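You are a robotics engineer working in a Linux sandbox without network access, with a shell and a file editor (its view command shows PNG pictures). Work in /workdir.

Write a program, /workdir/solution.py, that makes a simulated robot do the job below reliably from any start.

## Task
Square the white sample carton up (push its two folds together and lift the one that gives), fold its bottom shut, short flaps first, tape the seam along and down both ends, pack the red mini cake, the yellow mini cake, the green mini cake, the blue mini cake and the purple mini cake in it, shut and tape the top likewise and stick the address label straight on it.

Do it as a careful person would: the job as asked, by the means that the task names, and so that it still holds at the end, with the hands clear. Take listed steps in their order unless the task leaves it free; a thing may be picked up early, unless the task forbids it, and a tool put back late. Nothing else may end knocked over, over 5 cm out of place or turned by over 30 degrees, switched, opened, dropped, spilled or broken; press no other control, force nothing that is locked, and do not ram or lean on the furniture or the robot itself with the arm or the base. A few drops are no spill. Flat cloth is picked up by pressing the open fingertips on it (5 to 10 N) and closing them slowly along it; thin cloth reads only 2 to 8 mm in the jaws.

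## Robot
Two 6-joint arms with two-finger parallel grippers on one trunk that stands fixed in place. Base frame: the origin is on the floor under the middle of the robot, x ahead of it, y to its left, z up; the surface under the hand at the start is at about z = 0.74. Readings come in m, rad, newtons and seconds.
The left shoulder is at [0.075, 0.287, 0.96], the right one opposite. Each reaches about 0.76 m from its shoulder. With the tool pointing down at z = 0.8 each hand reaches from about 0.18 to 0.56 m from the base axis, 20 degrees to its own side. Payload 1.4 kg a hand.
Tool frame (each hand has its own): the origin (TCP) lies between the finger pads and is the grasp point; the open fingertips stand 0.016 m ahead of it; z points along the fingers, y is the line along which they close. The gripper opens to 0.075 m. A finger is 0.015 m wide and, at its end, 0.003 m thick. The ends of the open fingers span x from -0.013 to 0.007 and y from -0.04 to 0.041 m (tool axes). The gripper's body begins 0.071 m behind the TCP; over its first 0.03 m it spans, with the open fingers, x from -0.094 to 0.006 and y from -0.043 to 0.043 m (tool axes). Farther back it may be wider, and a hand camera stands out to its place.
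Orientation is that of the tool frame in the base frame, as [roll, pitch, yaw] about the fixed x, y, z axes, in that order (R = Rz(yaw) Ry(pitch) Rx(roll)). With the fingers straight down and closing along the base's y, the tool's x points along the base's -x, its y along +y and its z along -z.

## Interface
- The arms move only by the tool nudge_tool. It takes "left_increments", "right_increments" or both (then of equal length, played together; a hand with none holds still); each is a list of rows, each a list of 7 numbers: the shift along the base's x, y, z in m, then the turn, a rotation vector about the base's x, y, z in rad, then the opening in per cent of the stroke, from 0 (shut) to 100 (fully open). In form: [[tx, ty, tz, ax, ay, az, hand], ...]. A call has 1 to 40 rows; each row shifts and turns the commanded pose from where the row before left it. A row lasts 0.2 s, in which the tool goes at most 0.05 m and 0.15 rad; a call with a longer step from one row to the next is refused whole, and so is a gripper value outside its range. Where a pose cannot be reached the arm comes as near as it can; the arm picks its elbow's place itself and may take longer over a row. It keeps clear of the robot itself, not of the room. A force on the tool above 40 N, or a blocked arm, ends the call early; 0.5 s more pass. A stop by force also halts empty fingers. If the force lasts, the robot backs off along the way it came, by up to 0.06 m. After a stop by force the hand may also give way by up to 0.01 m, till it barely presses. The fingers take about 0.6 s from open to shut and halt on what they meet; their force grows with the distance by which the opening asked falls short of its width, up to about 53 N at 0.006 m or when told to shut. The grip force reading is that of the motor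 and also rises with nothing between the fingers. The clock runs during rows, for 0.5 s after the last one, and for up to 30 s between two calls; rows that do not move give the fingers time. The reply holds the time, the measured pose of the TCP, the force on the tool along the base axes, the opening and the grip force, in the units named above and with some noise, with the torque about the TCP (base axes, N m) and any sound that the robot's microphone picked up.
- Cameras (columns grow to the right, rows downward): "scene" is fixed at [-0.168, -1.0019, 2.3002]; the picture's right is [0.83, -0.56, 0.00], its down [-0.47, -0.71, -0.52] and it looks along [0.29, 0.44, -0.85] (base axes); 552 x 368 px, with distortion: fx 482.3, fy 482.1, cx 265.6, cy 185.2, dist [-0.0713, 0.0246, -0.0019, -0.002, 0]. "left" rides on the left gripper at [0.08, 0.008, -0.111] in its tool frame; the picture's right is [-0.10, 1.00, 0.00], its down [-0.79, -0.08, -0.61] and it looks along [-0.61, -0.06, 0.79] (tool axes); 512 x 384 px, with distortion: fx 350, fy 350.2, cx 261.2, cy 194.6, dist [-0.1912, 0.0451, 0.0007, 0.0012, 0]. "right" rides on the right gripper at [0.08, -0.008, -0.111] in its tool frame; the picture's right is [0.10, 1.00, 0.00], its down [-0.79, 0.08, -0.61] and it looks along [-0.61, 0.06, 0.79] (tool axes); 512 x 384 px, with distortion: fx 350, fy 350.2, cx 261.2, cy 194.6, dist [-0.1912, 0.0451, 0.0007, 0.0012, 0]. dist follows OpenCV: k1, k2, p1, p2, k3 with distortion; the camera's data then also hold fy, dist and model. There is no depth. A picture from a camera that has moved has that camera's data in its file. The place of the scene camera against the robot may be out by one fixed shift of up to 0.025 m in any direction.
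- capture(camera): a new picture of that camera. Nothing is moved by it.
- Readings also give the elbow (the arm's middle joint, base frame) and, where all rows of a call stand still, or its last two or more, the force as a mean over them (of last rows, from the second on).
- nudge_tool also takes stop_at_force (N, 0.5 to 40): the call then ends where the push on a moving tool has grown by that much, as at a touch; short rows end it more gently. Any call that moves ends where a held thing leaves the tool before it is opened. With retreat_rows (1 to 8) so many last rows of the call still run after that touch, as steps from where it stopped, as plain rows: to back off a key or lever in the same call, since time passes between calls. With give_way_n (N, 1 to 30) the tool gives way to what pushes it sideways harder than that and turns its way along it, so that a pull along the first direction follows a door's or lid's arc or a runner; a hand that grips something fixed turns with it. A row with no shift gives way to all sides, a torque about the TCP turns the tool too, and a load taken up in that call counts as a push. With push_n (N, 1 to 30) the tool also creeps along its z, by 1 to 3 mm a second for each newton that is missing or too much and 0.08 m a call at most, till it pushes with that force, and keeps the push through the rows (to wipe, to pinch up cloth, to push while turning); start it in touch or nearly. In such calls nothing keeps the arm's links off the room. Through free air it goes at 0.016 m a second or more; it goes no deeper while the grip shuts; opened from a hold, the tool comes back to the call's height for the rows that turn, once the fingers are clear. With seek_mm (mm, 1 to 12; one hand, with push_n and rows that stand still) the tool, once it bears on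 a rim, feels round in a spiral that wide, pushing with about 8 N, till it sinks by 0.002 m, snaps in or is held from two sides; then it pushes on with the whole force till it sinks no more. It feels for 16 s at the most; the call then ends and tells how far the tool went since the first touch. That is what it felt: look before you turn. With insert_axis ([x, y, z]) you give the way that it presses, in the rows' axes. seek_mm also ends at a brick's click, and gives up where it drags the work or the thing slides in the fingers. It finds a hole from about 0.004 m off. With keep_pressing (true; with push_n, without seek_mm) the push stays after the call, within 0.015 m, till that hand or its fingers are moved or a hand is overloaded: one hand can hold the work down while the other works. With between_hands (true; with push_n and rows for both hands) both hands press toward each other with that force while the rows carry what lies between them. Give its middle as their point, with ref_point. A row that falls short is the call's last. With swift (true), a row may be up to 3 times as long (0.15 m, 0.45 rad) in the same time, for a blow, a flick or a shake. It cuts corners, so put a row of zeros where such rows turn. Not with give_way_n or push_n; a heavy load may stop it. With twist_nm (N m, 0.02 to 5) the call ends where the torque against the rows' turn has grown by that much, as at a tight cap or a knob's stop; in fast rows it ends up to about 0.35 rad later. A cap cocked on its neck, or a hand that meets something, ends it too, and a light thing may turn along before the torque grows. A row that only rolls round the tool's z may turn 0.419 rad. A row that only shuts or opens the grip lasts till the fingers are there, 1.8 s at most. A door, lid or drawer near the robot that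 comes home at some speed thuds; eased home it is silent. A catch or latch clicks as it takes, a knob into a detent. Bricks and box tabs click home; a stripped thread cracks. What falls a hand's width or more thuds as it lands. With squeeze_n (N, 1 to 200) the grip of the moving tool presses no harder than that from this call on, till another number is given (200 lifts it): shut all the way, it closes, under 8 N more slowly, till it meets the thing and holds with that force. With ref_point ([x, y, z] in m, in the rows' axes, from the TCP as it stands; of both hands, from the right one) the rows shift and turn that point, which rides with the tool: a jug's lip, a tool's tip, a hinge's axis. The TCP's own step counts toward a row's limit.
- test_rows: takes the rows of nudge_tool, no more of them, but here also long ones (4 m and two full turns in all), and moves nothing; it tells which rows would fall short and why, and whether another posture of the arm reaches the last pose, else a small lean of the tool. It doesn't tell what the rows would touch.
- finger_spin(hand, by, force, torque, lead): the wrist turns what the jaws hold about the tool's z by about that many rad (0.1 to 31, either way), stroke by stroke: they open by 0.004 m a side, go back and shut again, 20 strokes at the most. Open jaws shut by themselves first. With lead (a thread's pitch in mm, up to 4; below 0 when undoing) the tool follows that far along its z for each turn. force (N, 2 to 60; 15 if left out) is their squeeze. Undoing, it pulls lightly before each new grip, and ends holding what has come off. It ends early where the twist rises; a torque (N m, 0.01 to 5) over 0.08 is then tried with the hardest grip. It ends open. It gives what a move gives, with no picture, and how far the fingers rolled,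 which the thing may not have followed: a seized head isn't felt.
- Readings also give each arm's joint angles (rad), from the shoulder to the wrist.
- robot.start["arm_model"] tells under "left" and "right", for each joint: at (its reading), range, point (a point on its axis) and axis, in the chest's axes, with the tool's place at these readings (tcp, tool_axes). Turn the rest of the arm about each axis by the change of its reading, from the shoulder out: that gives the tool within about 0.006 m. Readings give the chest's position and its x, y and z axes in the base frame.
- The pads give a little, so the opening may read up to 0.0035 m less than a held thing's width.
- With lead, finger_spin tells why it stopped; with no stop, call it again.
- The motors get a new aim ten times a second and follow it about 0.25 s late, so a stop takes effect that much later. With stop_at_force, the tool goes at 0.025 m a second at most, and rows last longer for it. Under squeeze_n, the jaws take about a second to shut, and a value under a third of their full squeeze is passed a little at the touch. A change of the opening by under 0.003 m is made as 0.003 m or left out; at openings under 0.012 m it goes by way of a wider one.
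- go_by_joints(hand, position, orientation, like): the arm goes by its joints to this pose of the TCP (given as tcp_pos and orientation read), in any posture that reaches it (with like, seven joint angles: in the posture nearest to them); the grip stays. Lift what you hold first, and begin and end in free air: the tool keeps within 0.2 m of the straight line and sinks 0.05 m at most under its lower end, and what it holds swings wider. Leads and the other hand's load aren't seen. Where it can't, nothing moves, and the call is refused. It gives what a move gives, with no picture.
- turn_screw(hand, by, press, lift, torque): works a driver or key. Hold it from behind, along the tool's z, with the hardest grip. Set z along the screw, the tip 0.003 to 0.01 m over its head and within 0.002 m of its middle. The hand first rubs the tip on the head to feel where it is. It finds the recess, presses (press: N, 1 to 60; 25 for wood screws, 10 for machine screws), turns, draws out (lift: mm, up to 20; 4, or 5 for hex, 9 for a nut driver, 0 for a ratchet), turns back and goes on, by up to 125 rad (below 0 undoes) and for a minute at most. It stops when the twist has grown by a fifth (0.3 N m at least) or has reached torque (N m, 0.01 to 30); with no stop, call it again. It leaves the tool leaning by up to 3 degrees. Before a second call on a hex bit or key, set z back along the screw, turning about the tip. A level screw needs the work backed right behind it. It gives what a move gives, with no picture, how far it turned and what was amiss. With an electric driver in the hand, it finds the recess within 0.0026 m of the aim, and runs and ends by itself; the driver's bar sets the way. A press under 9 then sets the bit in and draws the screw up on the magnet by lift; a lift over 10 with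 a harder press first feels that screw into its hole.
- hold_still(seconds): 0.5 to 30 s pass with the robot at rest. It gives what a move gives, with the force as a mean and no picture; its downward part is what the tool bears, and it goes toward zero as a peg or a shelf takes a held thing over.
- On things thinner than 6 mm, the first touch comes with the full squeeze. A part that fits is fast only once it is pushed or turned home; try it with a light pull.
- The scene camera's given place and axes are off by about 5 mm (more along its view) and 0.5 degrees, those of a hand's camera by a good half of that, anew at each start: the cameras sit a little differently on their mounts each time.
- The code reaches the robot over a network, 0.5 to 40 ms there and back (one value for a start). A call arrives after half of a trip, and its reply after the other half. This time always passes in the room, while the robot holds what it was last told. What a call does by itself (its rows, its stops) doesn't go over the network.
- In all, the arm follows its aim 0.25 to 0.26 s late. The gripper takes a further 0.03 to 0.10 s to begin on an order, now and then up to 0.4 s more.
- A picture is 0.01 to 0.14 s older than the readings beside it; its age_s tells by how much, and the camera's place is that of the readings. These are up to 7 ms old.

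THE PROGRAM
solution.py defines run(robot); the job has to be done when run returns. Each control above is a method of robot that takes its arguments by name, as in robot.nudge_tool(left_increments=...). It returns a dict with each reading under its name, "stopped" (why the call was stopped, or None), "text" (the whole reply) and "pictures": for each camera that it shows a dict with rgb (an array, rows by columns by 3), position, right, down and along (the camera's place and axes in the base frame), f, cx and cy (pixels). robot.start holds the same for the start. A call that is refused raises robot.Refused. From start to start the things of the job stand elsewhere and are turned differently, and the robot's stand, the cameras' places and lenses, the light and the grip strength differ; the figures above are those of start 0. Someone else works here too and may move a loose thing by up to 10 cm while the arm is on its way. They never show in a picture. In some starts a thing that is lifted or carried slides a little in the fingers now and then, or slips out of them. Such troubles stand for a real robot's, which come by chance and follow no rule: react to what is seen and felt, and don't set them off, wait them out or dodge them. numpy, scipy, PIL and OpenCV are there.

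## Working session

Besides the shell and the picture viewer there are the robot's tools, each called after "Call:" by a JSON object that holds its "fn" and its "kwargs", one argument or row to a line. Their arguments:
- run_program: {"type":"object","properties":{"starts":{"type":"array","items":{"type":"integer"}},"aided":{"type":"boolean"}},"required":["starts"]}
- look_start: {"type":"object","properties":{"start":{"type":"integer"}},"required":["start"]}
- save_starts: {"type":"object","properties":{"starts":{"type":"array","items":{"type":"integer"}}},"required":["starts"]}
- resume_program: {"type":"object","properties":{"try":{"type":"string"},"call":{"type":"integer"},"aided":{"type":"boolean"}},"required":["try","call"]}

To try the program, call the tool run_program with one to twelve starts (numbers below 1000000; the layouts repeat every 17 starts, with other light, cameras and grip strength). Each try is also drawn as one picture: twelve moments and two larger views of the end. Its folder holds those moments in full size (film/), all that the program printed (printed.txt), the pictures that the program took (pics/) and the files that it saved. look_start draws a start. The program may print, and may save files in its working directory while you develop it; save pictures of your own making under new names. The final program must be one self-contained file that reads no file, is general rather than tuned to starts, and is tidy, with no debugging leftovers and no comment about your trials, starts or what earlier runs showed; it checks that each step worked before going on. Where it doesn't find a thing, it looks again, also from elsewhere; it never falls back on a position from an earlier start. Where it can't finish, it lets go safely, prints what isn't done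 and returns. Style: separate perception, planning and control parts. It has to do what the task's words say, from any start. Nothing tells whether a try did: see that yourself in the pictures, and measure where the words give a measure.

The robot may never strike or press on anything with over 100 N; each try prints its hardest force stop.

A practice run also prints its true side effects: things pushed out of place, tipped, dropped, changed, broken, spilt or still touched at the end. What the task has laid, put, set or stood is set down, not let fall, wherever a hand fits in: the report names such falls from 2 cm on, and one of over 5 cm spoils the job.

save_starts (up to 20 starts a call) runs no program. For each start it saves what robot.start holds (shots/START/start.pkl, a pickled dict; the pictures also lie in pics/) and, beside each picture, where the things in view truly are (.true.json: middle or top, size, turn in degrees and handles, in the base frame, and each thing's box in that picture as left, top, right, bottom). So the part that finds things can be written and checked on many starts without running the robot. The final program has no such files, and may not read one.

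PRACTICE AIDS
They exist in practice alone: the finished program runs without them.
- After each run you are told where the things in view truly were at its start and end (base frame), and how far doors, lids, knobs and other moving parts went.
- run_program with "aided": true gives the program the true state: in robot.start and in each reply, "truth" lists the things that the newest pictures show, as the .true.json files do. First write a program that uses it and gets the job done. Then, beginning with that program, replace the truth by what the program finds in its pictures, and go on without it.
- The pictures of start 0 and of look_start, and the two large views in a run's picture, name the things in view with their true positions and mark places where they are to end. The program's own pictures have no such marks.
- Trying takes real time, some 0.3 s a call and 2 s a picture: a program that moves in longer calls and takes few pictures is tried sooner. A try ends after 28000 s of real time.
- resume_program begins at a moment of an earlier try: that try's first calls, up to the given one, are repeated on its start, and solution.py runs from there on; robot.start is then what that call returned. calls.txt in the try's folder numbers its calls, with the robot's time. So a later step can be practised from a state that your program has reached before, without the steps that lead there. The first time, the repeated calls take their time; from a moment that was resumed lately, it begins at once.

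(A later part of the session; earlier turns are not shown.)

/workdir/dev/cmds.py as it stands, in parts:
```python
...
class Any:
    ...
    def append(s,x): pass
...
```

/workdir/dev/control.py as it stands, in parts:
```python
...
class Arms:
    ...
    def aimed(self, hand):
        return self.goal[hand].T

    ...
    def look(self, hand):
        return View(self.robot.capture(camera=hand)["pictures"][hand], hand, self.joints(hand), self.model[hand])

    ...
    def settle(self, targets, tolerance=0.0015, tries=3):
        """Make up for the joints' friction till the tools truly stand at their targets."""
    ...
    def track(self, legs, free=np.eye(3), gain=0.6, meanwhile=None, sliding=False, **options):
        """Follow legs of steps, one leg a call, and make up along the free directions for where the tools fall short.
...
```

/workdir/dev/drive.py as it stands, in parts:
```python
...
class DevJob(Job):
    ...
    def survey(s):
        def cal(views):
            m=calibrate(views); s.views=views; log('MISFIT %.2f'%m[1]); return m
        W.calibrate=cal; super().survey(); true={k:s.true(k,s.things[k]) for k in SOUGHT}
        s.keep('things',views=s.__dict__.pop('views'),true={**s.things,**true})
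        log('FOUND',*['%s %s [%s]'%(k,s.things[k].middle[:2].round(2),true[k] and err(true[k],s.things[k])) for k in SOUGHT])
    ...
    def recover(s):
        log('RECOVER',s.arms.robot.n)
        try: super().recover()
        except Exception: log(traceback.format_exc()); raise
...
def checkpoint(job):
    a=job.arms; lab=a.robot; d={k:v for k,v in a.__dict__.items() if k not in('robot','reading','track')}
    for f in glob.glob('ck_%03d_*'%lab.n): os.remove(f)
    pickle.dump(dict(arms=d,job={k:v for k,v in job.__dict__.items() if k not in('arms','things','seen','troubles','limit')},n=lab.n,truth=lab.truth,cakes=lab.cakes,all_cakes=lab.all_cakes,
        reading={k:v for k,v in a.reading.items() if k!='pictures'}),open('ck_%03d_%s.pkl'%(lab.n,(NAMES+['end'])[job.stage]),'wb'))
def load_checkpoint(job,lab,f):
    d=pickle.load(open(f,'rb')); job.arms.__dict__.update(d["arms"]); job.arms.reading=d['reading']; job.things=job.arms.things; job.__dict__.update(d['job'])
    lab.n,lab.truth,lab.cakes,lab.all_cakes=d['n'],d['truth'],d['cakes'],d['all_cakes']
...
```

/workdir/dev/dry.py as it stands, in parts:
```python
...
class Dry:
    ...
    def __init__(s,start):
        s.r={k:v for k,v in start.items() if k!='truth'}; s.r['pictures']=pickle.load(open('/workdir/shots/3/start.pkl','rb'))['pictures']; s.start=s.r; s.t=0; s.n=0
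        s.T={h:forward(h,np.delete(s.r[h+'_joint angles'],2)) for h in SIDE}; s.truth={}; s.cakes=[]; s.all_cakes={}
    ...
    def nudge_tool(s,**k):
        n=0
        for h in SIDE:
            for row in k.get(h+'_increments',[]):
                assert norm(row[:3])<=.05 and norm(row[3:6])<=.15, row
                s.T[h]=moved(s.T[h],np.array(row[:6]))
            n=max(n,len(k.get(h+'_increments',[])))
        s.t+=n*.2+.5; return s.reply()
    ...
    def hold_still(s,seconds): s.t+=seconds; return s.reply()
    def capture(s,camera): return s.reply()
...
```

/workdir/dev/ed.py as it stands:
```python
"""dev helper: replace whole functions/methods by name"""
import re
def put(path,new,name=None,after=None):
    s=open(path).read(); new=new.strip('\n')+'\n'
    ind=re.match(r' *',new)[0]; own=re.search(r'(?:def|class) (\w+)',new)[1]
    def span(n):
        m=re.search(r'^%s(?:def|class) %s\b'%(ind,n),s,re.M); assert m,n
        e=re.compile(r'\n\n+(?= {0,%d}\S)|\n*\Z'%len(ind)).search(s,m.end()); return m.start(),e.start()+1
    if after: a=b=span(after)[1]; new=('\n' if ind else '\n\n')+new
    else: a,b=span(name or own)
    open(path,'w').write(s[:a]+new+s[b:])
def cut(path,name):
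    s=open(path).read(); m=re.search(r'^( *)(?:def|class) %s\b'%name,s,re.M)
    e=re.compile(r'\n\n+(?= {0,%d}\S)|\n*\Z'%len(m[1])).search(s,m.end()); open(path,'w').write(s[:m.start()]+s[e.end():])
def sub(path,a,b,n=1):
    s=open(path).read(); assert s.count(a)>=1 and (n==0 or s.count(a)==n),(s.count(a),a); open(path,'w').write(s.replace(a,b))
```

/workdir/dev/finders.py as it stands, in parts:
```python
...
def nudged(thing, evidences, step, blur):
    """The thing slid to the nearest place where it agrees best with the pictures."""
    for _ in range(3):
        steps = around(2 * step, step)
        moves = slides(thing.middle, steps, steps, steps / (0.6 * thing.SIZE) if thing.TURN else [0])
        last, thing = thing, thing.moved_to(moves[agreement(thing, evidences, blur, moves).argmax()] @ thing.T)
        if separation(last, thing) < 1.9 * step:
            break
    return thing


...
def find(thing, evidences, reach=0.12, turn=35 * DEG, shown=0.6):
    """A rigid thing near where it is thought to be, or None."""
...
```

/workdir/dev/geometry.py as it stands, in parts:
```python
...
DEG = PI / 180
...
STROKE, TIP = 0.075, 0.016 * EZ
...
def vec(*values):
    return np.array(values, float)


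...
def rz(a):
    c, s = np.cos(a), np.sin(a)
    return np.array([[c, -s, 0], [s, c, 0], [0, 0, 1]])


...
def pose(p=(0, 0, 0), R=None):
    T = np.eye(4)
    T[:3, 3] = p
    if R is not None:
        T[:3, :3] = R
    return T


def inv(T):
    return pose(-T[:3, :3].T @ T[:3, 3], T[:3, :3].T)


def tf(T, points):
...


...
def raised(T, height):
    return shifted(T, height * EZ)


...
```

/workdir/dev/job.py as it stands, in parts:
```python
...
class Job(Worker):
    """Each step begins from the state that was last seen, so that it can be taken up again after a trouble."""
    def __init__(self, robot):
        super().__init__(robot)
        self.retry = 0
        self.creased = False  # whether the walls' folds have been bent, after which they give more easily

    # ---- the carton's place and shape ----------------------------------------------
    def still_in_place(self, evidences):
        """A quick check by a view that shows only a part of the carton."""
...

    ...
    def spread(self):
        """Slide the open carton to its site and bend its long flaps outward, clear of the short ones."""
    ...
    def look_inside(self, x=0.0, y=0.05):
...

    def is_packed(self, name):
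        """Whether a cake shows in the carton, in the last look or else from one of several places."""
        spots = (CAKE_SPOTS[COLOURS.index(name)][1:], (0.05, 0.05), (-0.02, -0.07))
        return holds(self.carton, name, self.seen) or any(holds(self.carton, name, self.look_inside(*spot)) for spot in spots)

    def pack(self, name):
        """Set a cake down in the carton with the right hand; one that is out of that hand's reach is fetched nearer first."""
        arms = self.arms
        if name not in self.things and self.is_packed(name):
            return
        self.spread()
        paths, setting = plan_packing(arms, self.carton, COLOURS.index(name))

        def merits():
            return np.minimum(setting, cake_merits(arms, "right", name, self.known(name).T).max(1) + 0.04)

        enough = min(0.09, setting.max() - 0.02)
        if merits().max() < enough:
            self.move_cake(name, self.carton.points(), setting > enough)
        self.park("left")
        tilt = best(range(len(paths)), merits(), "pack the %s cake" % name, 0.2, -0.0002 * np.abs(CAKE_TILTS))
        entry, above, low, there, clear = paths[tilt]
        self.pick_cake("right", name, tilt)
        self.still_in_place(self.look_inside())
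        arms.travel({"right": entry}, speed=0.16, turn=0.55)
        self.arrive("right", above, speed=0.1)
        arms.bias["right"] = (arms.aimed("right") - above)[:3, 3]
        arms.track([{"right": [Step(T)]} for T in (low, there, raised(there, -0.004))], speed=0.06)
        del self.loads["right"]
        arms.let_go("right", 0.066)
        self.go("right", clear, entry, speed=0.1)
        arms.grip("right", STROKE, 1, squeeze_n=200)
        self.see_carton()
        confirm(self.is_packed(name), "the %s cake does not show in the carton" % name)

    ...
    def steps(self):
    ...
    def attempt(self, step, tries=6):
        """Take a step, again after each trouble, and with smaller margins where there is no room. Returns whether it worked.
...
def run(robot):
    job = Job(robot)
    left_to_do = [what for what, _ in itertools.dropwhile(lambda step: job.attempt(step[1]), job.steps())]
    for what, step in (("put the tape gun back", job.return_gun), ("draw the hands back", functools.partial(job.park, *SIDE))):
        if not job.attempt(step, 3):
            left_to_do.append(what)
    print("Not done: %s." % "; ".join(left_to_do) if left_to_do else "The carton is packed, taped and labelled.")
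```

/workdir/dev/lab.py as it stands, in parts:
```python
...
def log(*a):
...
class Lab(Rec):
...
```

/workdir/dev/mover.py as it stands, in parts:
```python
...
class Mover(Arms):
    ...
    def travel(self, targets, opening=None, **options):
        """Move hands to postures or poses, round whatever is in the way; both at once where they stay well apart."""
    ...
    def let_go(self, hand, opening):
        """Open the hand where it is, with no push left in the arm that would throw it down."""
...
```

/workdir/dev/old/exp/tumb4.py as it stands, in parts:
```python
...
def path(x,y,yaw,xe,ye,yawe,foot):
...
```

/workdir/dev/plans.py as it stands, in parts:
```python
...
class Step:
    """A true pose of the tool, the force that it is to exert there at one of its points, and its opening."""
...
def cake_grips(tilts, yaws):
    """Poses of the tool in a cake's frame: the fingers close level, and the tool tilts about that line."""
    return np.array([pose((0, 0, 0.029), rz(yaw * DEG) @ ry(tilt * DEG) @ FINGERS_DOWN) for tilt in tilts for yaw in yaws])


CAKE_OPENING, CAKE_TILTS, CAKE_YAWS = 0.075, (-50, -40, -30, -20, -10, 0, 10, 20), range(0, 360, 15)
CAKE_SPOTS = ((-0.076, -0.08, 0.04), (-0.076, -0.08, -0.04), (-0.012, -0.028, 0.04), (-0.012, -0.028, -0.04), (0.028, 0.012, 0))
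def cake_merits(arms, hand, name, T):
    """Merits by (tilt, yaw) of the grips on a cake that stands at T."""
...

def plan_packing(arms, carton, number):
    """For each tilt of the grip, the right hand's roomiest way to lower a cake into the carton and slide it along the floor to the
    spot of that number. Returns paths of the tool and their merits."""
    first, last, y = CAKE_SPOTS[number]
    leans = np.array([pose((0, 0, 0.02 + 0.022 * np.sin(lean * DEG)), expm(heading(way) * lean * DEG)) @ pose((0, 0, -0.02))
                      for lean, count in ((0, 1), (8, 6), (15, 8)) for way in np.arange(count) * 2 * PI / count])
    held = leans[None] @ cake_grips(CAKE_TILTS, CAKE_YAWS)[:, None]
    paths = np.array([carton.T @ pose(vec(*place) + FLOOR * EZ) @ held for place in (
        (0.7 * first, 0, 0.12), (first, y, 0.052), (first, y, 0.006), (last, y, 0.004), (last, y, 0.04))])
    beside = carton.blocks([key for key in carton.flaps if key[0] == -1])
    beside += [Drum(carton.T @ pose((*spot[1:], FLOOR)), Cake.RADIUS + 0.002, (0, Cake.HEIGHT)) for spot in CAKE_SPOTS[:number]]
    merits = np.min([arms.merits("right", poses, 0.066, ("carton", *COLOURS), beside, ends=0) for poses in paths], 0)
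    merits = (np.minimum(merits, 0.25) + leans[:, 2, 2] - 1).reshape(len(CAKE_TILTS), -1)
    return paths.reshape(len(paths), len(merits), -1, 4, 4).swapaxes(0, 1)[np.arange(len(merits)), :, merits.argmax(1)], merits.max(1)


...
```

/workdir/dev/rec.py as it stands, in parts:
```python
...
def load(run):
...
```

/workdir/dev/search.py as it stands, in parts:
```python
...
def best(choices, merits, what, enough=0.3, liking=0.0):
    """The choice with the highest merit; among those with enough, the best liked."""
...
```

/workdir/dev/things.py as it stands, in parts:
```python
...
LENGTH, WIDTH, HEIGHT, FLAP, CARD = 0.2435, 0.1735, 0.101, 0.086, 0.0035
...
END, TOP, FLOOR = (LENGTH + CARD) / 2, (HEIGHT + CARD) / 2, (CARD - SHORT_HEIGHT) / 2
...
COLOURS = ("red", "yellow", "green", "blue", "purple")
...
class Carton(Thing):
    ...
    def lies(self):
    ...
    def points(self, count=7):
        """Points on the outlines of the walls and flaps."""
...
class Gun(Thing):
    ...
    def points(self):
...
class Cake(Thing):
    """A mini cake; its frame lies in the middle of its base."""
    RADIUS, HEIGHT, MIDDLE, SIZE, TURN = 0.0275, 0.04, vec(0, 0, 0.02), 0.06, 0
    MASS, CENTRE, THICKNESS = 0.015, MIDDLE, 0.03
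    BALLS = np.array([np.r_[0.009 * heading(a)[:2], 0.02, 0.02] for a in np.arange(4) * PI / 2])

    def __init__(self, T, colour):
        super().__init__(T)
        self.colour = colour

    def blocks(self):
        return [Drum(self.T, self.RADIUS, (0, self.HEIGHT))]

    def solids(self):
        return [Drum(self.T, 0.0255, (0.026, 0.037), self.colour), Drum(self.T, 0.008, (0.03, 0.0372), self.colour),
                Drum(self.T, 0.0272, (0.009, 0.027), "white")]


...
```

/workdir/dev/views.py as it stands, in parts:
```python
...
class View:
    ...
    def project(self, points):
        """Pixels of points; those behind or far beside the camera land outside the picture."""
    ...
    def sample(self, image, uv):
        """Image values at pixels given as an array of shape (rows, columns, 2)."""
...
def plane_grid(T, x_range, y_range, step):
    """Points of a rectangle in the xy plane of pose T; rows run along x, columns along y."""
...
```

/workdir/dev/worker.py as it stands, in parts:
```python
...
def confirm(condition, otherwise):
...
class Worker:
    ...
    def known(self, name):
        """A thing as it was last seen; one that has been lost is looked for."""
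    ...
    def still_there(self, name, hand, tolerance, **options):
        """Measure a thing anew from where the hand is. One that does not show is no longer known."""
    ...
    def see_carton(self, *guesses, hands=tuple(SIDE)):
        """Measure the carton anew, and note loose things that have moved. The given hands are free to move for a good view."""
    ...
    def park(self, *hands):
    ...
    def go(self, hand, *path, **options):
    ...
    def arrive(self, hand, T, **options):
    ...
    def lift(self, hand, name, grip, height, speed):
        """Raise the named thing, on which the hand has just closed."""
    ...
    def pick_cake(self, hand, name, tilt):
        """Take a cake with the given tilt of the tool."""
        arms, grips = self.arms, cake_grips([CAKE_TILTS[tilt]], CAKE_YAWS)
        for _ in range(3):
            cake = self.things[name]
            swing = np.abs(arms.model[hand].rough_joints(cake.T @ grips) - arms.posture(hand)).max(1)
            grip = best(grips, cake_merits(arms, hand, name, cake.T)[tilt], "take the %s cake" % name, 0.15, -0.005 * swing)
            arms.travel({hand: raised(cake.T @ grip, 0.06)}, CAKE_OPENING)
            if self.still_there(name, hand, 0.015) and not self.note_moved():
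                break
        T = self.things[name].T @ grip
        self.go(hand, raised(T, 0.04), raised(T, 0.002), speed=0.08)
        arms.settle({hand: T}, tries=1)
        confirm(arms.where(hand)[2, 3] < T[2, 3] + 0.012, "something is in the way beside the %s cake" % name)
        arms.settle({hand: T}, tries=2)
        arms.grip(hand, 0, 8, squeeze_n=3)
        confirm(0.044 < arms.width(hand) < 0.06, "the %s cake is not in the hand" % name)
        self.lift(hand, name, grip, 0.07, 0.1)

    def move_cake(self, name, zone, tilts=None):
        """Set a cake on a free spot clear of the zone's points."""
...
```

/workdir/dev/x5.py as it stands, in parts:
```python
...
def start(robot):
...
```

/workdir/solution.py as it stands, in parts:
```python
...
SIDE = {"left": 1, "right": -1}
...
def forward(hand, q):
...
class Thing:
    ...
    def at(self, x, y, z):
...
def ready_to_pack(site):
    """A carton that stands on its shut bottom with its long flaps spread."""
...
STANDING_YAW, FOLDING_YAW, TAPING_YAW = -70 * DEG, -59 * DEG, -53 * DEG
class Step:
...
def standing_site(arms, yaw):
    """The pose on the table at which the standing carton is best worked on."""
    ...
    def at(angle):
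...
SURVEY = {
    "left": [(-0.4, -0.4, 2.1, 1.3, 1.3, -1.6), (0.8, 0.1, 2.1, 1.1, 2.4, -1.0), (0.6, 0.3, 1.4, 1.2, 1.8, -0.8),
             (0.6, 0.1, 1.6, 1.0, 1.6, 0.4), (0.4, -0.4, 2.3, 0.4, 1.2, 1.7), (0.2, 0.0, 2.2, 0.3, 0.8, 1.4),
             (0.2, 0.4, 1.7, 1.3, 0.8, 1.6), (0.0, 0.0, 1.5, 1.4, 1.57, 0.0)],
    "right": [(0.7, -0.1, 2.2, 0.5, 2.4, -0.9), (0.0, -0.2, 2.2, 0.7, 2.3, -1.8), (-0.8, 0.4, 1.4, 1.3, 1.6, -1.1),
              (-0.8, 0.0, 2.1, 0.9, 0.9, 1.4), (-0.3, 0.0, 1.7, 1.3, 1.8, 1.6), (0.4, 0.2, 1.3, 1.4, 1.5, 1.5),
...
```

```bash
cd /workdir/dev; cat > /tmp/e1.py <<'EOF'
from ed import *
put('things.py','''
    def surrounds(self, thing):
        return (np.abs(tf(inv(self.T), thing.middle)[:2]) < (LENGTH / 2, WIDTH / 2)).all()
''',after='points')
put('finders.py','''
def shows_knob(cake, evidence):
    """Whether the darker knob shows on the upper face of a cake, as it does unless the cake is upside down."""
    grid = plane_grid(raised(cake.T, 0.038), (-0.014, 0.014), (-0.014, 0.014), 0.001)
    knob, face = np.percentile(evidence.view.sample(evidence.rgb.max(2), evidence.view.project(grid)), (12, 60))
    return knob < 0.85 * face
''',after='holds')
sub('plans.py','''def plan_packing(arms, carton, number):
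    """For each tilt of the grip, the right hand's roomiest way to lower a cake into the carton and slide it along the floor to the
    spot of that number. Returns paths of the tool and their merits."""
    first, last, y = CAKE_SPOTS[number]''','''def plan_packing(arms, carton, number, place=None):
    """For each tilt of the grip, the right hand's roomiest way to lower the cake of that number into the carton and slide it along the
    floor to its spot, or to another place. Returns paths of the tool and their merits."""
    first, last, y = place or CAKE_SPOTS[number]''')
put('plans.py','''
def plan_retaking(arms, carton, cake, setting):
    """How the right hand takes a cake from the carton's floor, given the merits of the tilts for setting it down.
    Returns the pose above the carton, the grip and its tilt."""
    x, y, _ = tf(inv(carton.T), cake.middle)
    paths, merits = plan_packing(arms, carton, COLOURS.index(cake.colour), (x, x, y))
    tilts = np.abs(np.arcsin(paths[:, 0, 2, :1]) / DEG - CAKE_TILTS).argmin(1)
    entry, tilt = best(list(zip(paths[:, 0], tilts)), np.minimum(merits, setting[tilts]), "take the %s cake up again" % cake.colour, 0.2)
    return entry, pose(Cake.GRIP, cake.T[:3, :3].T @ entry[:3, :3]), tilt
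''',after='plan_packing')
sub('plans.py','pose((0, 0, 0.029), rz(yaw','pose(Cake.GRIP, rz(yaw')
sub('things.py','MASS, CENTRE, THICKNESS = 0.015, MIDDLE, 0.03','MASS, CENTRE, THICKNESS, GRIP = 0.015, MIDDLE, 0.03, vec(0, 0, 0.029)')
sub('worker.py','''        self.go(hand, raised(T, 0.04), raised(T, 0.002), speed=0.08)
        arms.settle({hand: T}, tries=1)
''','''        self.go(hand, raised(T, 0.04), raised(T, 0.002), speed=0.08)
        self.lift_cake(hand, name, grip, 0.07)

    def lift_cake(self, hand, name, grip, height):
        """Close the hand gently on the cake between its fingers, and raise it."""
        arms, T = self.arms, self.things[name].T @ grip
        arms.settle({hand: T}, tries=1)
''')
sub('worker.py','self.lift(hand, name, grip, 0.07, 0.1)','self.lift(hand, name, grip, height, 0.1)')
sub('job.py','''after which they give more easily
''','''after which they give more easily
        self.packed = set()   # the cakes that the hand has set down in the carton
        self.flaws = []       # what has been left undone on the way
''')
put('job.py','''
    def reach_in(self, above, *path):
        """Lower the right hand into the carton, along an exact path."""
        self.arrive("right", above, speed=0.1)
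        self.arms.bias["right"] = (self.arms.aimed("right") - above)[:3, 3]
        self.arms.track([{"right": [Step(T)]} for T in path], speed=0.06)
''',after='is_packed')
put('job.py','''
    def fetch_cake(self, name, setting):
        """Take a cake from the table with the right hand; one that is out of its reach is brought nearer first.
        Returns the tilt of the grip, which is chosen with regard to the merits for setting the cake down."""
        def merits():
            return np.minimum(setting, cake_merits(self.arms, "right", name, self.known(name).T).max(1) + 0.04)

        enough = min(0.09, setting.max() - 0.02)
        if merits().max() < enough:
            self.move_cake(name, self.carton.points(), setting > enough)
        self.park("left")
        tilt = best(range(len(setting)), merits(), "pack the %s cake" % name, 0.2, -0.0002 * np.abs(CAKE_TILTS))
        self.pick_cake("right", name, tilt)
        return tilt
''',after='reach_in')
put('job.py','''
    def retake_cake(self, name, setting):
        """Likewise take up a cake that has fallen into the carton."""
        arms, carton = self.arms, self.carton
        self.park("left")
        cake = find(Cake(raised(carton.T, FLOOR), name), self.look_inside(0, -0.07) + self.look_inside(0, 0.07), 0.1)
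        confirm(cake and carton.surrounds(cake), "the %s cake does not stand on the carton's floor" % name)
        self.things[name] = cake
        for _ in range(3):
            entry, grip, tilt = plan_retaking(arms, carton, self.things[name], setting)
            arms.travel({"right": entry}, PACKING_OPENING)
            if self.still_there(name, "right", 0.006, reach=0.03):
                break
        T = self.things[name].T @ grip
        self.reach_in(raised(T, 0.05), raised(T, 0.03), raised(T, 0.002))
        self.lift_cake("right", name, grip, 0.05)
        self.go("right", entry, speed=0.1)
        return tilt
''',after='fetch_cake')
put('job.py','''
    def pack(self, name):
        """Set a cake down in the carton. One that has fallen in is taken up and set down again; only at last is it left as it lies."""
        arms = self.arms
        if name in self.things and self.carton.surrounds(self.things[name]):
            del self.things[name]
        inside = name not in self.things and self.is_packed(name)
        if inside and name in self.packed:
            return
        if inside and self.retry > 3:
            self.flaws.append("set down the %s cake, which has fallen into the carton" % name)
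            return
        self.spread()
        paths, setting = plan_packing(arms, self.carton, COLOURS.index(name))
        entry, above, low, there, clear = paths[self.retake_cake(name, setting) if inside else self.fetch_cake(name, setting)]
        upright = shows_knob(self.loads["right"][1], *self.seen)
        self.still_in_place(self.look_inside())
        arms.travel({"right": entry}, speed=0.16, turn=0.55)
        self.reach_in(above, low, there, raised(there, -0.004))
        del self.loads["right"]
        arms.let_go("right", PACKING_OPENING)
        self.packed.add(name)
        if not upright:
            self.flaws.append("turn the %s cake upright" % name)
        self.go("right", clear, entry, speed=0.1)
        arms.grip("right", STROKE, 1, squeeze_n=200)
        self.see_carton()
        confirm(self.is_packed(name), "the %s cake does not show in the carton" % name)
''')
sub('plans.py','CAKE_OPENING, CAKE_TILTS, CAKE_YAWS = 0.075, (','CAKE_OPENING, PACKING_OPENING, CAKE_TILTS, CAKE_YAWS = 0.075, 0.066, (')
sub('plans.py','poses, 0.066, ("carton"','poses, PACKING_OPENING, ("carton"')
sub('job.py','job.steps())]\n','job.steps())] + job.flaws\n')
EOF
./py /tmp/e1.py; ./py build.py
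cat > x12.py <<'EOF'
from drive import *
out=[]
fs=sorted(glob.glob('/workdir/runs/0[89]*/see_*_cake.pkl'))
for f in fs[::2]:
    try: d=pickle.load(open(f,'rb'))
    except Exception as e: print(f,e); break
    c=d['things'].get(d['expected'].colour)
    if not c: continue
    v=d['views'][0]; im=cv2.GaussianBlur(v.rgb.astype(np.float32),(0,0),.7).max(2)
    grid = plane_grid(raised(c.T, 0.038), (-0.014, 0.014), (-0.014, 0.014), 0.001)
    a,b=np.percentile(v.sample(im,v.project(grid)),(12,60)); out.append((a/b,c.colour,f[14:]))
for col in COLOURS:
    r=sorted(o for o in out if o[1]==col); print(col,len(r),np.percentile([o[0] for o in r],(0,50,90,100)),r[-1][2])
im=cv2.GaussianBlur(cv2.imread('/workdir/runs/111_start5007/pics/521_right.png').astype(np.float32),(0,0),.7).max(2)
a,b=np.percentile(im[95:120,252:274],(12,60)); print('base',a/b)
EOF
time ./py x12.py
```

```text
unused: []
twice: set() lines 3075 longest 161
red 39 [0.439 0.495 0.528 0.554] 089_start334/see_433_cake.pkl
yellow 60 [0.412 0.484 0.527 0.551] 088_start310/see_384_cake.pkl
green 62 [0.334 0.409 0.434 0.463] 087_start292/see_410_cake.pkl
blue 57 [0.337 0.398 0.461 0.504] 089_start325/see_439_cake.pkl
purple 63 [0.332 0.417 0.487 0.535] 087_start296/see_502_cake.pkl
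base 0.8863790830057272
real	0m4.300s
user	0m3.044s
sys	0m0.330s
```

```bash
cd /workdir/dev; ./py -c "
from ed import *
sub('finders.py','knob < 0.85 * face','knob < 0.72 * face')
from job import *
for h in SIDE: print([forward(h,vec(*q))[:3,3].round(2).tolist() for q in SURVEY[h]])
"
cat > fall.py <<'EOF'
from drive import *
def drop_in(job,name,x,y,z):
    arms=job.arms; paths,setting=plan_packing(arms,job.carton,COLOURS.index(name))
    tilt=(job.retake_cake if name in job.packed else job.fetch_cake)(name,setting); job.packed.discard(name)
    T=paths[tilt][0].copy(); arms.travel({'right':T}); T[:3,3]=job.carton.at(x,y,FLOOR+z); job.go('right',T)
    arms.let_go('right',.075); log('DROPPED',arms.robot.n,name); job.recover()
def cakes(job):
    job.look_inside(); job.arms.robot.capture(camera='scene'); job.look(['right'])
    log('CAKES',[(tf(inv(job.carton.T),t['centre']).round(3).tolist(),t.get('tilt')) for t in job.arms.robot.cakes],job.flaws)
def run(robot):
    robot.nudge_tool(right_increments=[[0,0,.03,0,0,0,100]]*4)
    class R: pass
    r=robot.hold_still(seconds=.5); robot.start={**robot.start,**{k:v for k,v in r.items() if k!='pictures'}}
    robot.start.setdefault('arm_model',pickle.load(open('/workdir/shots/3/start.pkl','rb'))['arm_model'])
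    lab=Lab(robot); job=DevJob(lab); arms=job.arms
    old=job.known; job.known=lambda n:None; Job.survey(job); job.known=old
    for k in ('carton',*COLOURS[:4]): job.things.pop(k,0)
    log({k:t.middle for k,t in job.things.items() if hasattr(t,'T')})
    job.stage=7; job.packed=set(COLOURS[:3])
    c=ready_to_pack(standing_site(arms,FOLDING_YAW)); job.things['carton']=c; job.see_carton(c); cakes(job)
    print(job.attempt(functools.partial(job.pack,'blue')),job.flaws); cakes(job); job.stage=8; checkpoint(job)
def run2(robot,ck,drops):
    lab=Lab(robot)
    class S: start=pickle.load(open(ck,'rb'))['reading']
    job=DevJob(S); job.arms.robot=lab; load_checkpoint(job,lab,ck); job.look(SIDE)
    for name,*place in drops:
        job.stage=4+COLOURS.index(name)
        if place: job.attempt(lambda:drop_in(job,name,*place),1)
        print(name,place,job.attempt(functools.partial(job.pack,name)),job.flaws); cakes(job); job.flaws=[]
EOF
printf "import sys\nsys.path.insert(0,'/workdir/dev')\nimport fall\ndef run(robot): fall.run(robot)\n" > /workdir/solution.py; sed -n 1,50p control.py
```

```text
[[0.25, 0.38, 0.99], [0.33, 0.24, 0.97], [0.41, 0.15, 1.01], [0.35, 0.08, 1.02], [0.33, 0.08, 1.04], [0.37, 0.09, 0.99], [0.35, 0.09, 0.97], [0.33, 0.3, 1.06]]
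[[0.38, -0.22, 1.0], [0.36, -0.44, 1.02], [0.28, -0.59, 0.97], [0.35, -0.4, 0.98], [0.35, -0.39, 1.01], [0.38, -0.11, 1.07], [0.39, -0.08, 0.96], [0.35, -0.3, 1.09]]
from plans import *


# =====================================================================================
# Control: moving the arms
# =====================================================================================
STIFFNESS = vec(80, 80, 80, 10, 10, 10)
LEANS = np.array([expm(unit(axis) * angle * DEG) for angle in (3, 6, 10, 15, 22) for axis in itertools.product((0, -1, 1), repeat=3) if any(axis)])


class Arms:
    """Both arms, moved in true coordinates through their calibrated models."""

    def __init__(self, robot):
        self.robot = robot
        self.reading = robot.start
        self.model = {hand: ArmModel(hand) for hand in SIDE}
        self.aim, self.goal, self.bias = {}, {}, {hand: np.zeros(3) for hand in SIDE}
        self.adrift = set()
        self.barred = {hand: [] for hand in SIDE}  # postures at which the robot has guarded its body
        for hand in SIDE:
            self.stay(hand, STROKE)

    def stay(self, hand, opening=None):
        """Take the place where the hand has got to as its aim."""
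        self.aim[hand] = self.read_pose(hand)
        self.goal[hand] = Step(self.where(hand), opening=self.goal[hand].opening if opening is None else opening)

    def adopt(self, models):
        self.model = models
        for hand in SIDE:
            self.goal[hand].T = models[hand].true_pose(inverse(hand, self.aim[hand]))

    def joints(self, hand):
        return np.delete(np.array(self.reading[hand + "_joint angles"], float), 2)

    def read_pose(self, hand):
        return pose(self.reading[hand + "_tcp_pos"], Rotation.from_euler("xyz", self.reading[hand + "_orientation"]).as_matrix())

    def where(self, hand):
        """The true pose of the tool."""
        return self.model[hand].true_pose(self.joints(hand))

    def aimed(self, hand):
        return self.goal[hand].T

    def width(self, hand):
        return self.reading[hand + "_grip_width"]

    def look(self, hand):
```

Call:
{"fn": "resume_program", "kwargs": {
  "try": "111_start5007",
  "call": 455,
  "aided": true
}}

```text
start 5007: the program crashed; ended at 932 s after 57 calls; force stops 0; side effects: so navy was dropped, not set down; mini cake was let fall 12 cm into its place; picture: runs/113_start5007/film.png
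truly, at the start (base frame, m): white sample carton middle [0.408, -0.235, 0.742], turned -82.0 degrees; mini cake middle [0.455, 0.237, 0.76], turned 4.0 degrees; white sample carton inside top [0.364, -0.242, 0.828], turned -82.0 degrees; mini cake middle [0.386, 0.041, 0.76], turned -41.0 degrees; mini cake middle [0.357, -0.054, 0.76], turned -102.0 degrees; mini cake middle [0.361, 0.155, 0.76], turned -80.0 degrees; mini cake middle [0.557, -0.014, 0.76], turned 79.0 degrees; address label middle [0.567, 0.132, 0.815], turned -62.0 degrees; white sample carton left bottom flap middle [0.315, -0.213, 0.749], turned to 0.0 degrees (shut 90.0, open 0.0); white sample carton left wall middle [0.404, -0.201, 0.749], turned to 2.0 degrees (shut 90.0, open 0.0); white sample carton front bottom flap middle [0.315, -0.248, 0.742], turned to 0.0 degrees (shut 90.0, open 0.0); white sample carton left top flap middle [0.493, -0.188, 0.749], turned to 0.0 degrees (shut 90.0, open 0.0); white sample carton front top flap middle [0.501, -0.222, 0.742], turned to 0.0 degrees (shut 90.0, open 0.0); white sample carton back bottom flap middle [0.339, -0.417, 0.752], turned to 0.0 degrees (shut 90.0, open 0.0); white sample carton back wall middle [0.432, -0.404, 0.752], turned to 178.0 degrees (shut 90.0, open 0.0); white sample carton right bottom flap middle [0.348, -0.451, 0.745], turned to -0.0 degrees (shut 90.0, open 0.0)
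truly, at the end (base frame, m): white sample carton middle [0.519, -0.164, 0.792], turned -58.0 degrees; mini cake middle [0.442, -0.12, 0.767], turned 14.0 degrees; white sample carton inside top [0.446, -0.21, 0.748], turned -58.0 degrees; mini cake middle [0.369, -0.164, 0.767], turned 155.0 degrees; mini cake middle [0.472, -0.179, 0.765], turned -146.0 degrees; mini cake middle [0.397, -0.238, 0.773], turned 177.0 degrees; mini cake middle [0.557, -0.014, 0.76], turned 79.0 degrees; address label middle [0.567, 0.132, 0.815], turned -62.0 degrees; white sample carton left top flap middle [0.38, -0.107, 0.882], turned to -0.4 degrees (shut 90.0, open 0.0); white sample carton back top flap middle [0.355, -0.268, 0.881], turned to -28.2 degrees (shut 90.0, open 0.0); white sample carton left wall middle [0.38, -0.108, 0.792], turned to 90.0 degrees (shut 90.0, open 0.0); white sample carton front top flap middle [0.536, -0.153, 0.881], turned to -27.9 degrees (shut 90.0, open 0.0); white sample carton right top flap middle [0.511, -0.313, 0.882], turned to -0.0 degrees (shut 90.0, open 0.0); white sample carton back wall middle [0.372, -0.257, 0.792], turned to 90.0 degrees (shut 90.0, open 0.0); white sample carton left bottom flap middle [0.403, -0.144, 0.746], turned to 89.9 degrees (shut 90.0, open 0.0); white sample carton right wall middle [0.51, -0.314, 0.792], turned to 90.0 degrees (shut 90.0, open 0.0)
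truly, parts that move: white sample carton left bottom flap turns from 90 (shut) to 0 (open) degrees: 0 at the start, 0 to 89.9 on the way, 89.9 at the end; white sample carton left wall turns from 90 (shut) to 0 (open) degrees: 2 at the start, 2 to 90 on the way, 90 at the end; white sample carton front bottom flap turns from 90 (shut) to 0 (open) degrees: 0 at the start, 0 to 90.2 on the way, 90.2 at the end; white sample carton left top flap turns from 90 (shut) to 0 (open) degrees: 0 at the start, -0.4 to 0 on the way, -0.4 at the end; white sample carton front top flap turns from 90 (shut) to 0 (open) degrees: 0 at the start, -27.9 to 0 on the way, -27.9 at the end; white sample carton back bottom flap turns from 90 (shut) to 0 (open) degrees: 0 at the start, 0 to 90.2 on the way, 90.2 at the end; white sample carton back wall turns from 90 (shut) to 0 (open) degrees: 178 at the start, 90 to 178 on the way, 90 at the end; white sample carton right bottom flap turns from 90 (shut) to 0 (open) degrees: -0 at the start, -0 to 89.9 on the way, 89.9 at the end
Traceback (most recent call last):
  File "solution.py", line 4, in run
    def run(robot): fall.run(robot)
                    ~~~~~~~~^^^^^^^
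  File "/workdir/dev/fall.py", line 20, in run
    c=ready_to_pack(standing_site(arms,FOLDING_YAW)); job.things['carton']=c; job.see_carton(c); cakes(job)
                                                                              ~~~~~~~~~~~~~~^^^
  File "/workdir/dev/drive.py", line 66, in see_carton
    if not k: checkpoint(s)
              ~~~~~~~~~~^^^
  File "/workdir/dev/drive.py", line 119, in checkpoint
    pickle.dump(dict(arms=d,job={k:v for k,v in job.__dict__.items() if k not in('arms','things','seen','troubles','limit')},n=lab.n,truth=lab.truth,cakes=lab.cakes,all_cakes=lab.all_cakes,
    ~~~~~~~~~~~^^^^^^^^^^^^^^^^^^^^^^^^^^^^^^^^^^^^^^^^^^^^^^^^^^^^^^^^^^^^^^^^^^^^^^^^^^^^^^^^^^^^^^^^^^^^^^^^^^^^^^^^^^^^^^^^^^^^^^^^^^^^^^^^^^^^^^^^^^^^^^^^^^^^^^^^^^^^^^^^^^^^^^^^^^^^^^
TypeError: cannot pickle 'BufferedWriter' instances
```

```bash
cd /workdir/dev; sed -i 's/job.known=old/del job.known/' fall.py; grep -v "^TEXT" ../runs/113_start5007/log.txt | cut -c1-260
```

```text
{'bench': array([ 0.3 , -0.2 ,  0.74]), 'board': array([ 0.743, -0.423,  0.74 ]), 'gun': array([ 0.453, -0.658,  0.769]), 'feeder': array([0.577, 0.139, 0.795]), 'purple': array([ 0.551, -0.014,  0.76 ])}
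SEE 55 run at [ 0.443 -0.211  0.792] yaw -57.1 z[0. 0. 1.] shear 0.0 LRNF 2 2 -27 -27 / 90 90 90 90 off -7 9 1.9 like 0.89 ERR -2 -0 0.5 z-0 sh0.0 fl 2 2 1 1
```

Call:
{"fn": "resume_program", "kwargs": {
  "try": "111_start5007",
  "call": 455,
  "aided": true
}}

```text
start 5007: the program ran to its end; ended at 1072 s after 169 calls; force stops 0; side effects: so navy was dropped, not set down; mini cake was let fall 12 cm into its place; picture: runs/114_start5007/film.png
truly, at the start (base frame, m): white sample carton middle [0.408, -0.235, 0.742], turned -82.0 degrees; mini cake middle [0.455, 0.237, 0.76], turned 4.0 degrees; white sample carton inside top [0.364, -0.242, 0.828], turned -82.0 degrees; mini cake middle [0.386, 0.041, 0.76], turned -41.0 degrees; mini cake middle [0.357, -0.054, 0.76], turned -102.0 degrees; mini cake middle [0.361, 0.155, 0.76], turned -80.0 degrees; mini cake middle [0.557, -0.014, 0.76], turned 79.0 degrees; address label middle [0.567, 0.132, 0.815], turned -62.0 degrees; white sample carton left bottom flap middle [0.315, -0.213, 0.749], turned to 0.0 degrees (shut 90.0, open 0.0); white sample carton left wall middle [0.404, -0.201, 0.749], turned to 2.0 degrees (shut 90.0, open 0.0); white sample carton front bottom flap middle [0.315, -0.248, 0.742], turned to 0.0 degrees (shut 90.0, open 0.0); white sample carton left top flap middle [0.493, -0.188, 0.749], turned to 0.0 degrees (shut 90.0, open 0.0); white sample carton front top flap middle [0.501, -0.222, 0.742], turned to 0.0 degrees (shut 90.0, open 0.0); white sample carton back bottom flap middle [0.339, -0.417, 0.752], turned to 0.0 degrees (shut 90.0, open 0.0); white sample carton back wall middle [0.432, -0.404, 0.752], turned to 178.0 degrees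 (shut 90.0, open 0.0); white sample carton right bottom flap middle [0.348, -0.451, 0.745], turned to -0.0 degrees (shut 90.0, open 0.0)
truly, at the end (base frame, m): white sample carton middle [0.519, -0.164, 0.792], turned -58.0 degrees; mini cake middle [0.442, -0.12, 0.767], turned 14.0 degrees; white sample carton inside top [0.446, -0.21, 0.748], turned -58.0 degrees; mini cake middle [0.369, -0.164, 0.767], turned 155.0 degrees; mini cake middle [0.472, -0.179, 0.765], turned -146.0 degrees; mini cake middle [0.397, -0.238, 0.773], turned 177.0 degrees; mini cake middle [0.557, -0.014, 0.76], turned 79.0 degrees; address label middle [0.567, 0.132, 0.815], turned -62.0 degrees; white sample carton left top flap middle [0.38, -0.107, 0.882], turned to -0.4 degrees (shut 90.0, open 0.0); white sample carton right top flap middle [0.511, -0.313, 0.882], turned to -0.0 degrees (shut 90.0, open 0.0); white sample carton back top flap middle [0.355, -0.268, 0.881], turned to -28.2 degrees (shut 90.0, open 0.0); white sample carton left wall middle [0.38, -0.108, 0.792], turned to 90.0 degrees (shut 90.0, open 0.0); white sample carton front top flap middle [0.536, -0.153, 0.881], turned to -27.9 degrees (shut 90.0, open 0.0); white sample carton back wall middle [0.372, -0.257, 0.792], turned to 90.0 degrees (shut 90.0, open 0.0); white sample carton right wall middle [0.51, -0.314, 0.792], turned to 90.0 degrees (shut 90.0, open 0.0); white sample carton left bottom flap middle [0.403, -0.144, 0.746], turned to 89.9 degrees (shut 90.0, open 0.0)
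truly, parts that move: white sample carton left bottom flap turns from 90 (shut) to 0 (open) degrees: 0 at the start, 0 to 89.9 on the way, 89.9 at the end; white sample carton left wall turns from 90 (shut) to 0 (open) degrees: 2 at the start, 2 to 90 on the way, 90 at the end; white sample carton front bottom flap turns from 90 (shut) to 0 (open) degrees: 0 at the start, 0 to 90.2 on the way, 90.2 at the end; white sample carton left top flap turns from 90 (shut) to 0 (open) degrees: 0 at the start, -0.4 to 0 on the way, -0.4 at the end; white sample carton front top flap turns from 90 (shut) to 0 (open) degrees: 0 at the start, -27.9 to 0 on the way, -27.9 at the end; white sample carton back bottom flap turns from 90 (shut) to 0 (open) degrees: 0 at the start, 0 to 90.2 on the way, 90.2 at the end; white sample carton back wall turns from 90 (shut) to 0 (open) degrees: 178 at the start, 90 to 178 on the way, 90 at the end; white sample carton right bottom flap turns from 90 (shut) to 0 (open) degrees: -0 at the start, -0 to 89.9 on the way, 89.9 at the end
Trouble: the blue cake does not stand on the carton's floor.
Trouble: the blue cake does not stand on the carton's floor.
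Trouble: the blue cake does not stand on the carton's floor.
Trouble: the blue cake does not stand on the carton's floor.
True ['set down the blue cake, which has fallen into the carton']
```

```bash
cd /workdir/dev; grep -v "^TEXT" ../runs/114_start5007/log.txt | cut -c1-260 | head -20; ls ../runs/114_start5007/pics | grep png | tr '\n' ' '; ls ../runs/114_start5007/ | tr '\n' ' '
cat > x13.py <<'EOF'
from drive import *
fs=sorted(glob.glob('/workdir/runs/%s/see_*_inside.pkl'%sys.argv[1]))[:6]
ims=[pickle.load(open(f,'rb'))['views'][0].rgb for f in fs]
cv2.imwrite('/workdir/tmp/s1.png',np.vstack([np.hstack(ims[:3]),np.hstack(ims[3:6])])[...,::-1])
EOF
./py x13.py 114_start5007
```

```text
{'bench': array([ 0.3 , -0.2 ,  0.74]), 'board': array([ 0.745, -0.42 ,  0.74 ]), 'gun': array([ 0.453, -0.66 ,  0.769]), 'feeder': array([0.575, 0.141, 0.795]), 'purple': array([ 0.549, -0.013,  0.76 ])}
SEE 55 run at [ 0.443 -0.211  0.792] yaw -56.7 z[0. 0. 1.] shear 0.0 LRNF 2 2 -25 -27 / 90 90 90 90 off -7 9 2.3 like 0.90 ERR -2 -0 0.9 z-0 sh0.0 fl 2 2 3 1
INSIDE 58 () fit 0.36
CAKES [([-0.077, 0.049, -0.025], 0), ([-0.08, -0.036, -0.025], 0), ([-0.011, 0.042, -0.027], 5), ([-0.003, -0.053, -0.019], 133), ([-0.102, 0.203, -0.032], 0)] []
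INSIDE 65 (0, -0.07) fit 0.35
INSIDE 68 (0, 0.07) fit 0.35
TROUBLE 68 the blue cake does not stand on the carton's floor < pack:473 retake_cake:447 confirm:21
RECOVER 69
SEE 83 recover at [ 0.443 -0.211  0.792] yaw -56.7 z[0. 0. 1.] shear 0.0 LRNF 2 2 -25 -27 / 90 90 90 90 off -0 0 0.0 like 0.89 ERR -2 -0 0.9 z0 sh0.0 fl 2 2 3 1
INSIDE 86 (-0.028, -0.04) fit 0.36
INSIDE 90 (0, -0.07) fit 0.34
INSIDE 93 (0, 0.07) fit 0.37
TROUBLE 93 the blue cake does not stand on the carton's floor < pack:473 retake_cake:447 confirm:21
RECOVER 94
SEE 108 recover at [ 0.443 -0.211  0.792] yaw -56.7 z[0. 0. 1.] shear 0.0 LRNF 2 2 -25 -27 / 90 90 90 90 off 0 0 0.0 like 0.89 ERR -2 -0 0.9 z0 sh0.0 fl 2 2 3 1
INSIDE 111 (-0.028, -0.04) fit 0.36
INSIDE 115 (0, -0.07) fit 0.31
INSIDE 118 (0, 0.07) fit 0.38
TROUBLE 118 the blue cake does not stand on the carton's floor < pack:473 retake_cake:447 confirm:21
RECOVER 119
510_left.png 513_left.png 516_left.png 519_left.png 522_left.png 525_left.png 528_left.png 531_left.png 535_right.png 538_right.png 541_right.png 544_right.png 547_right.png 551_right.png 554_right.png 557_right.png 561_left.png 562_right.png 566_right.png 567_scene.png 569_right.png 573_right.png 576_right.png 577_scene.png 590_left.png 591_right.png 594_right.png 598_right.png 601_right.png 602_scene.png 615_left.png 616_right.png 619_right.png 623_right.png 626_right.png 627_scene.png 640_left.png 641_right.png 644_right.png 648_right.png 651_right.png 652_scene.png 665_left.png 666_right.png 669_right.png 672_right.png 673_scene.png 675_right.png calls.txt ck_055_blue.pkl ck_083_blue.pkl ck_108_blue.pkl ck_133_blue.pkl ck_158_blue.pkl ck_167_purple.pkl film film.png log.txt pics printed.txt rec.pkl see_055_carton.pkl see_058_inside.pkl see_065_inside.pkl see_068_inside.pkl see_083_carton.pkl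 see_086_inside.pkl see_090_inside.pkl see_093_inside.pkl see_108_carton.pkl see_111_inside.pkl see_115_inside.pkl see_118_inside.pkl see_133_carton.pkl see_136_inside.pkl see_140_inside.pkl see_143_inside.pkl see_158_carton.pkl see_161_inside.pkl see_164_inside.pkl solution.py 
```

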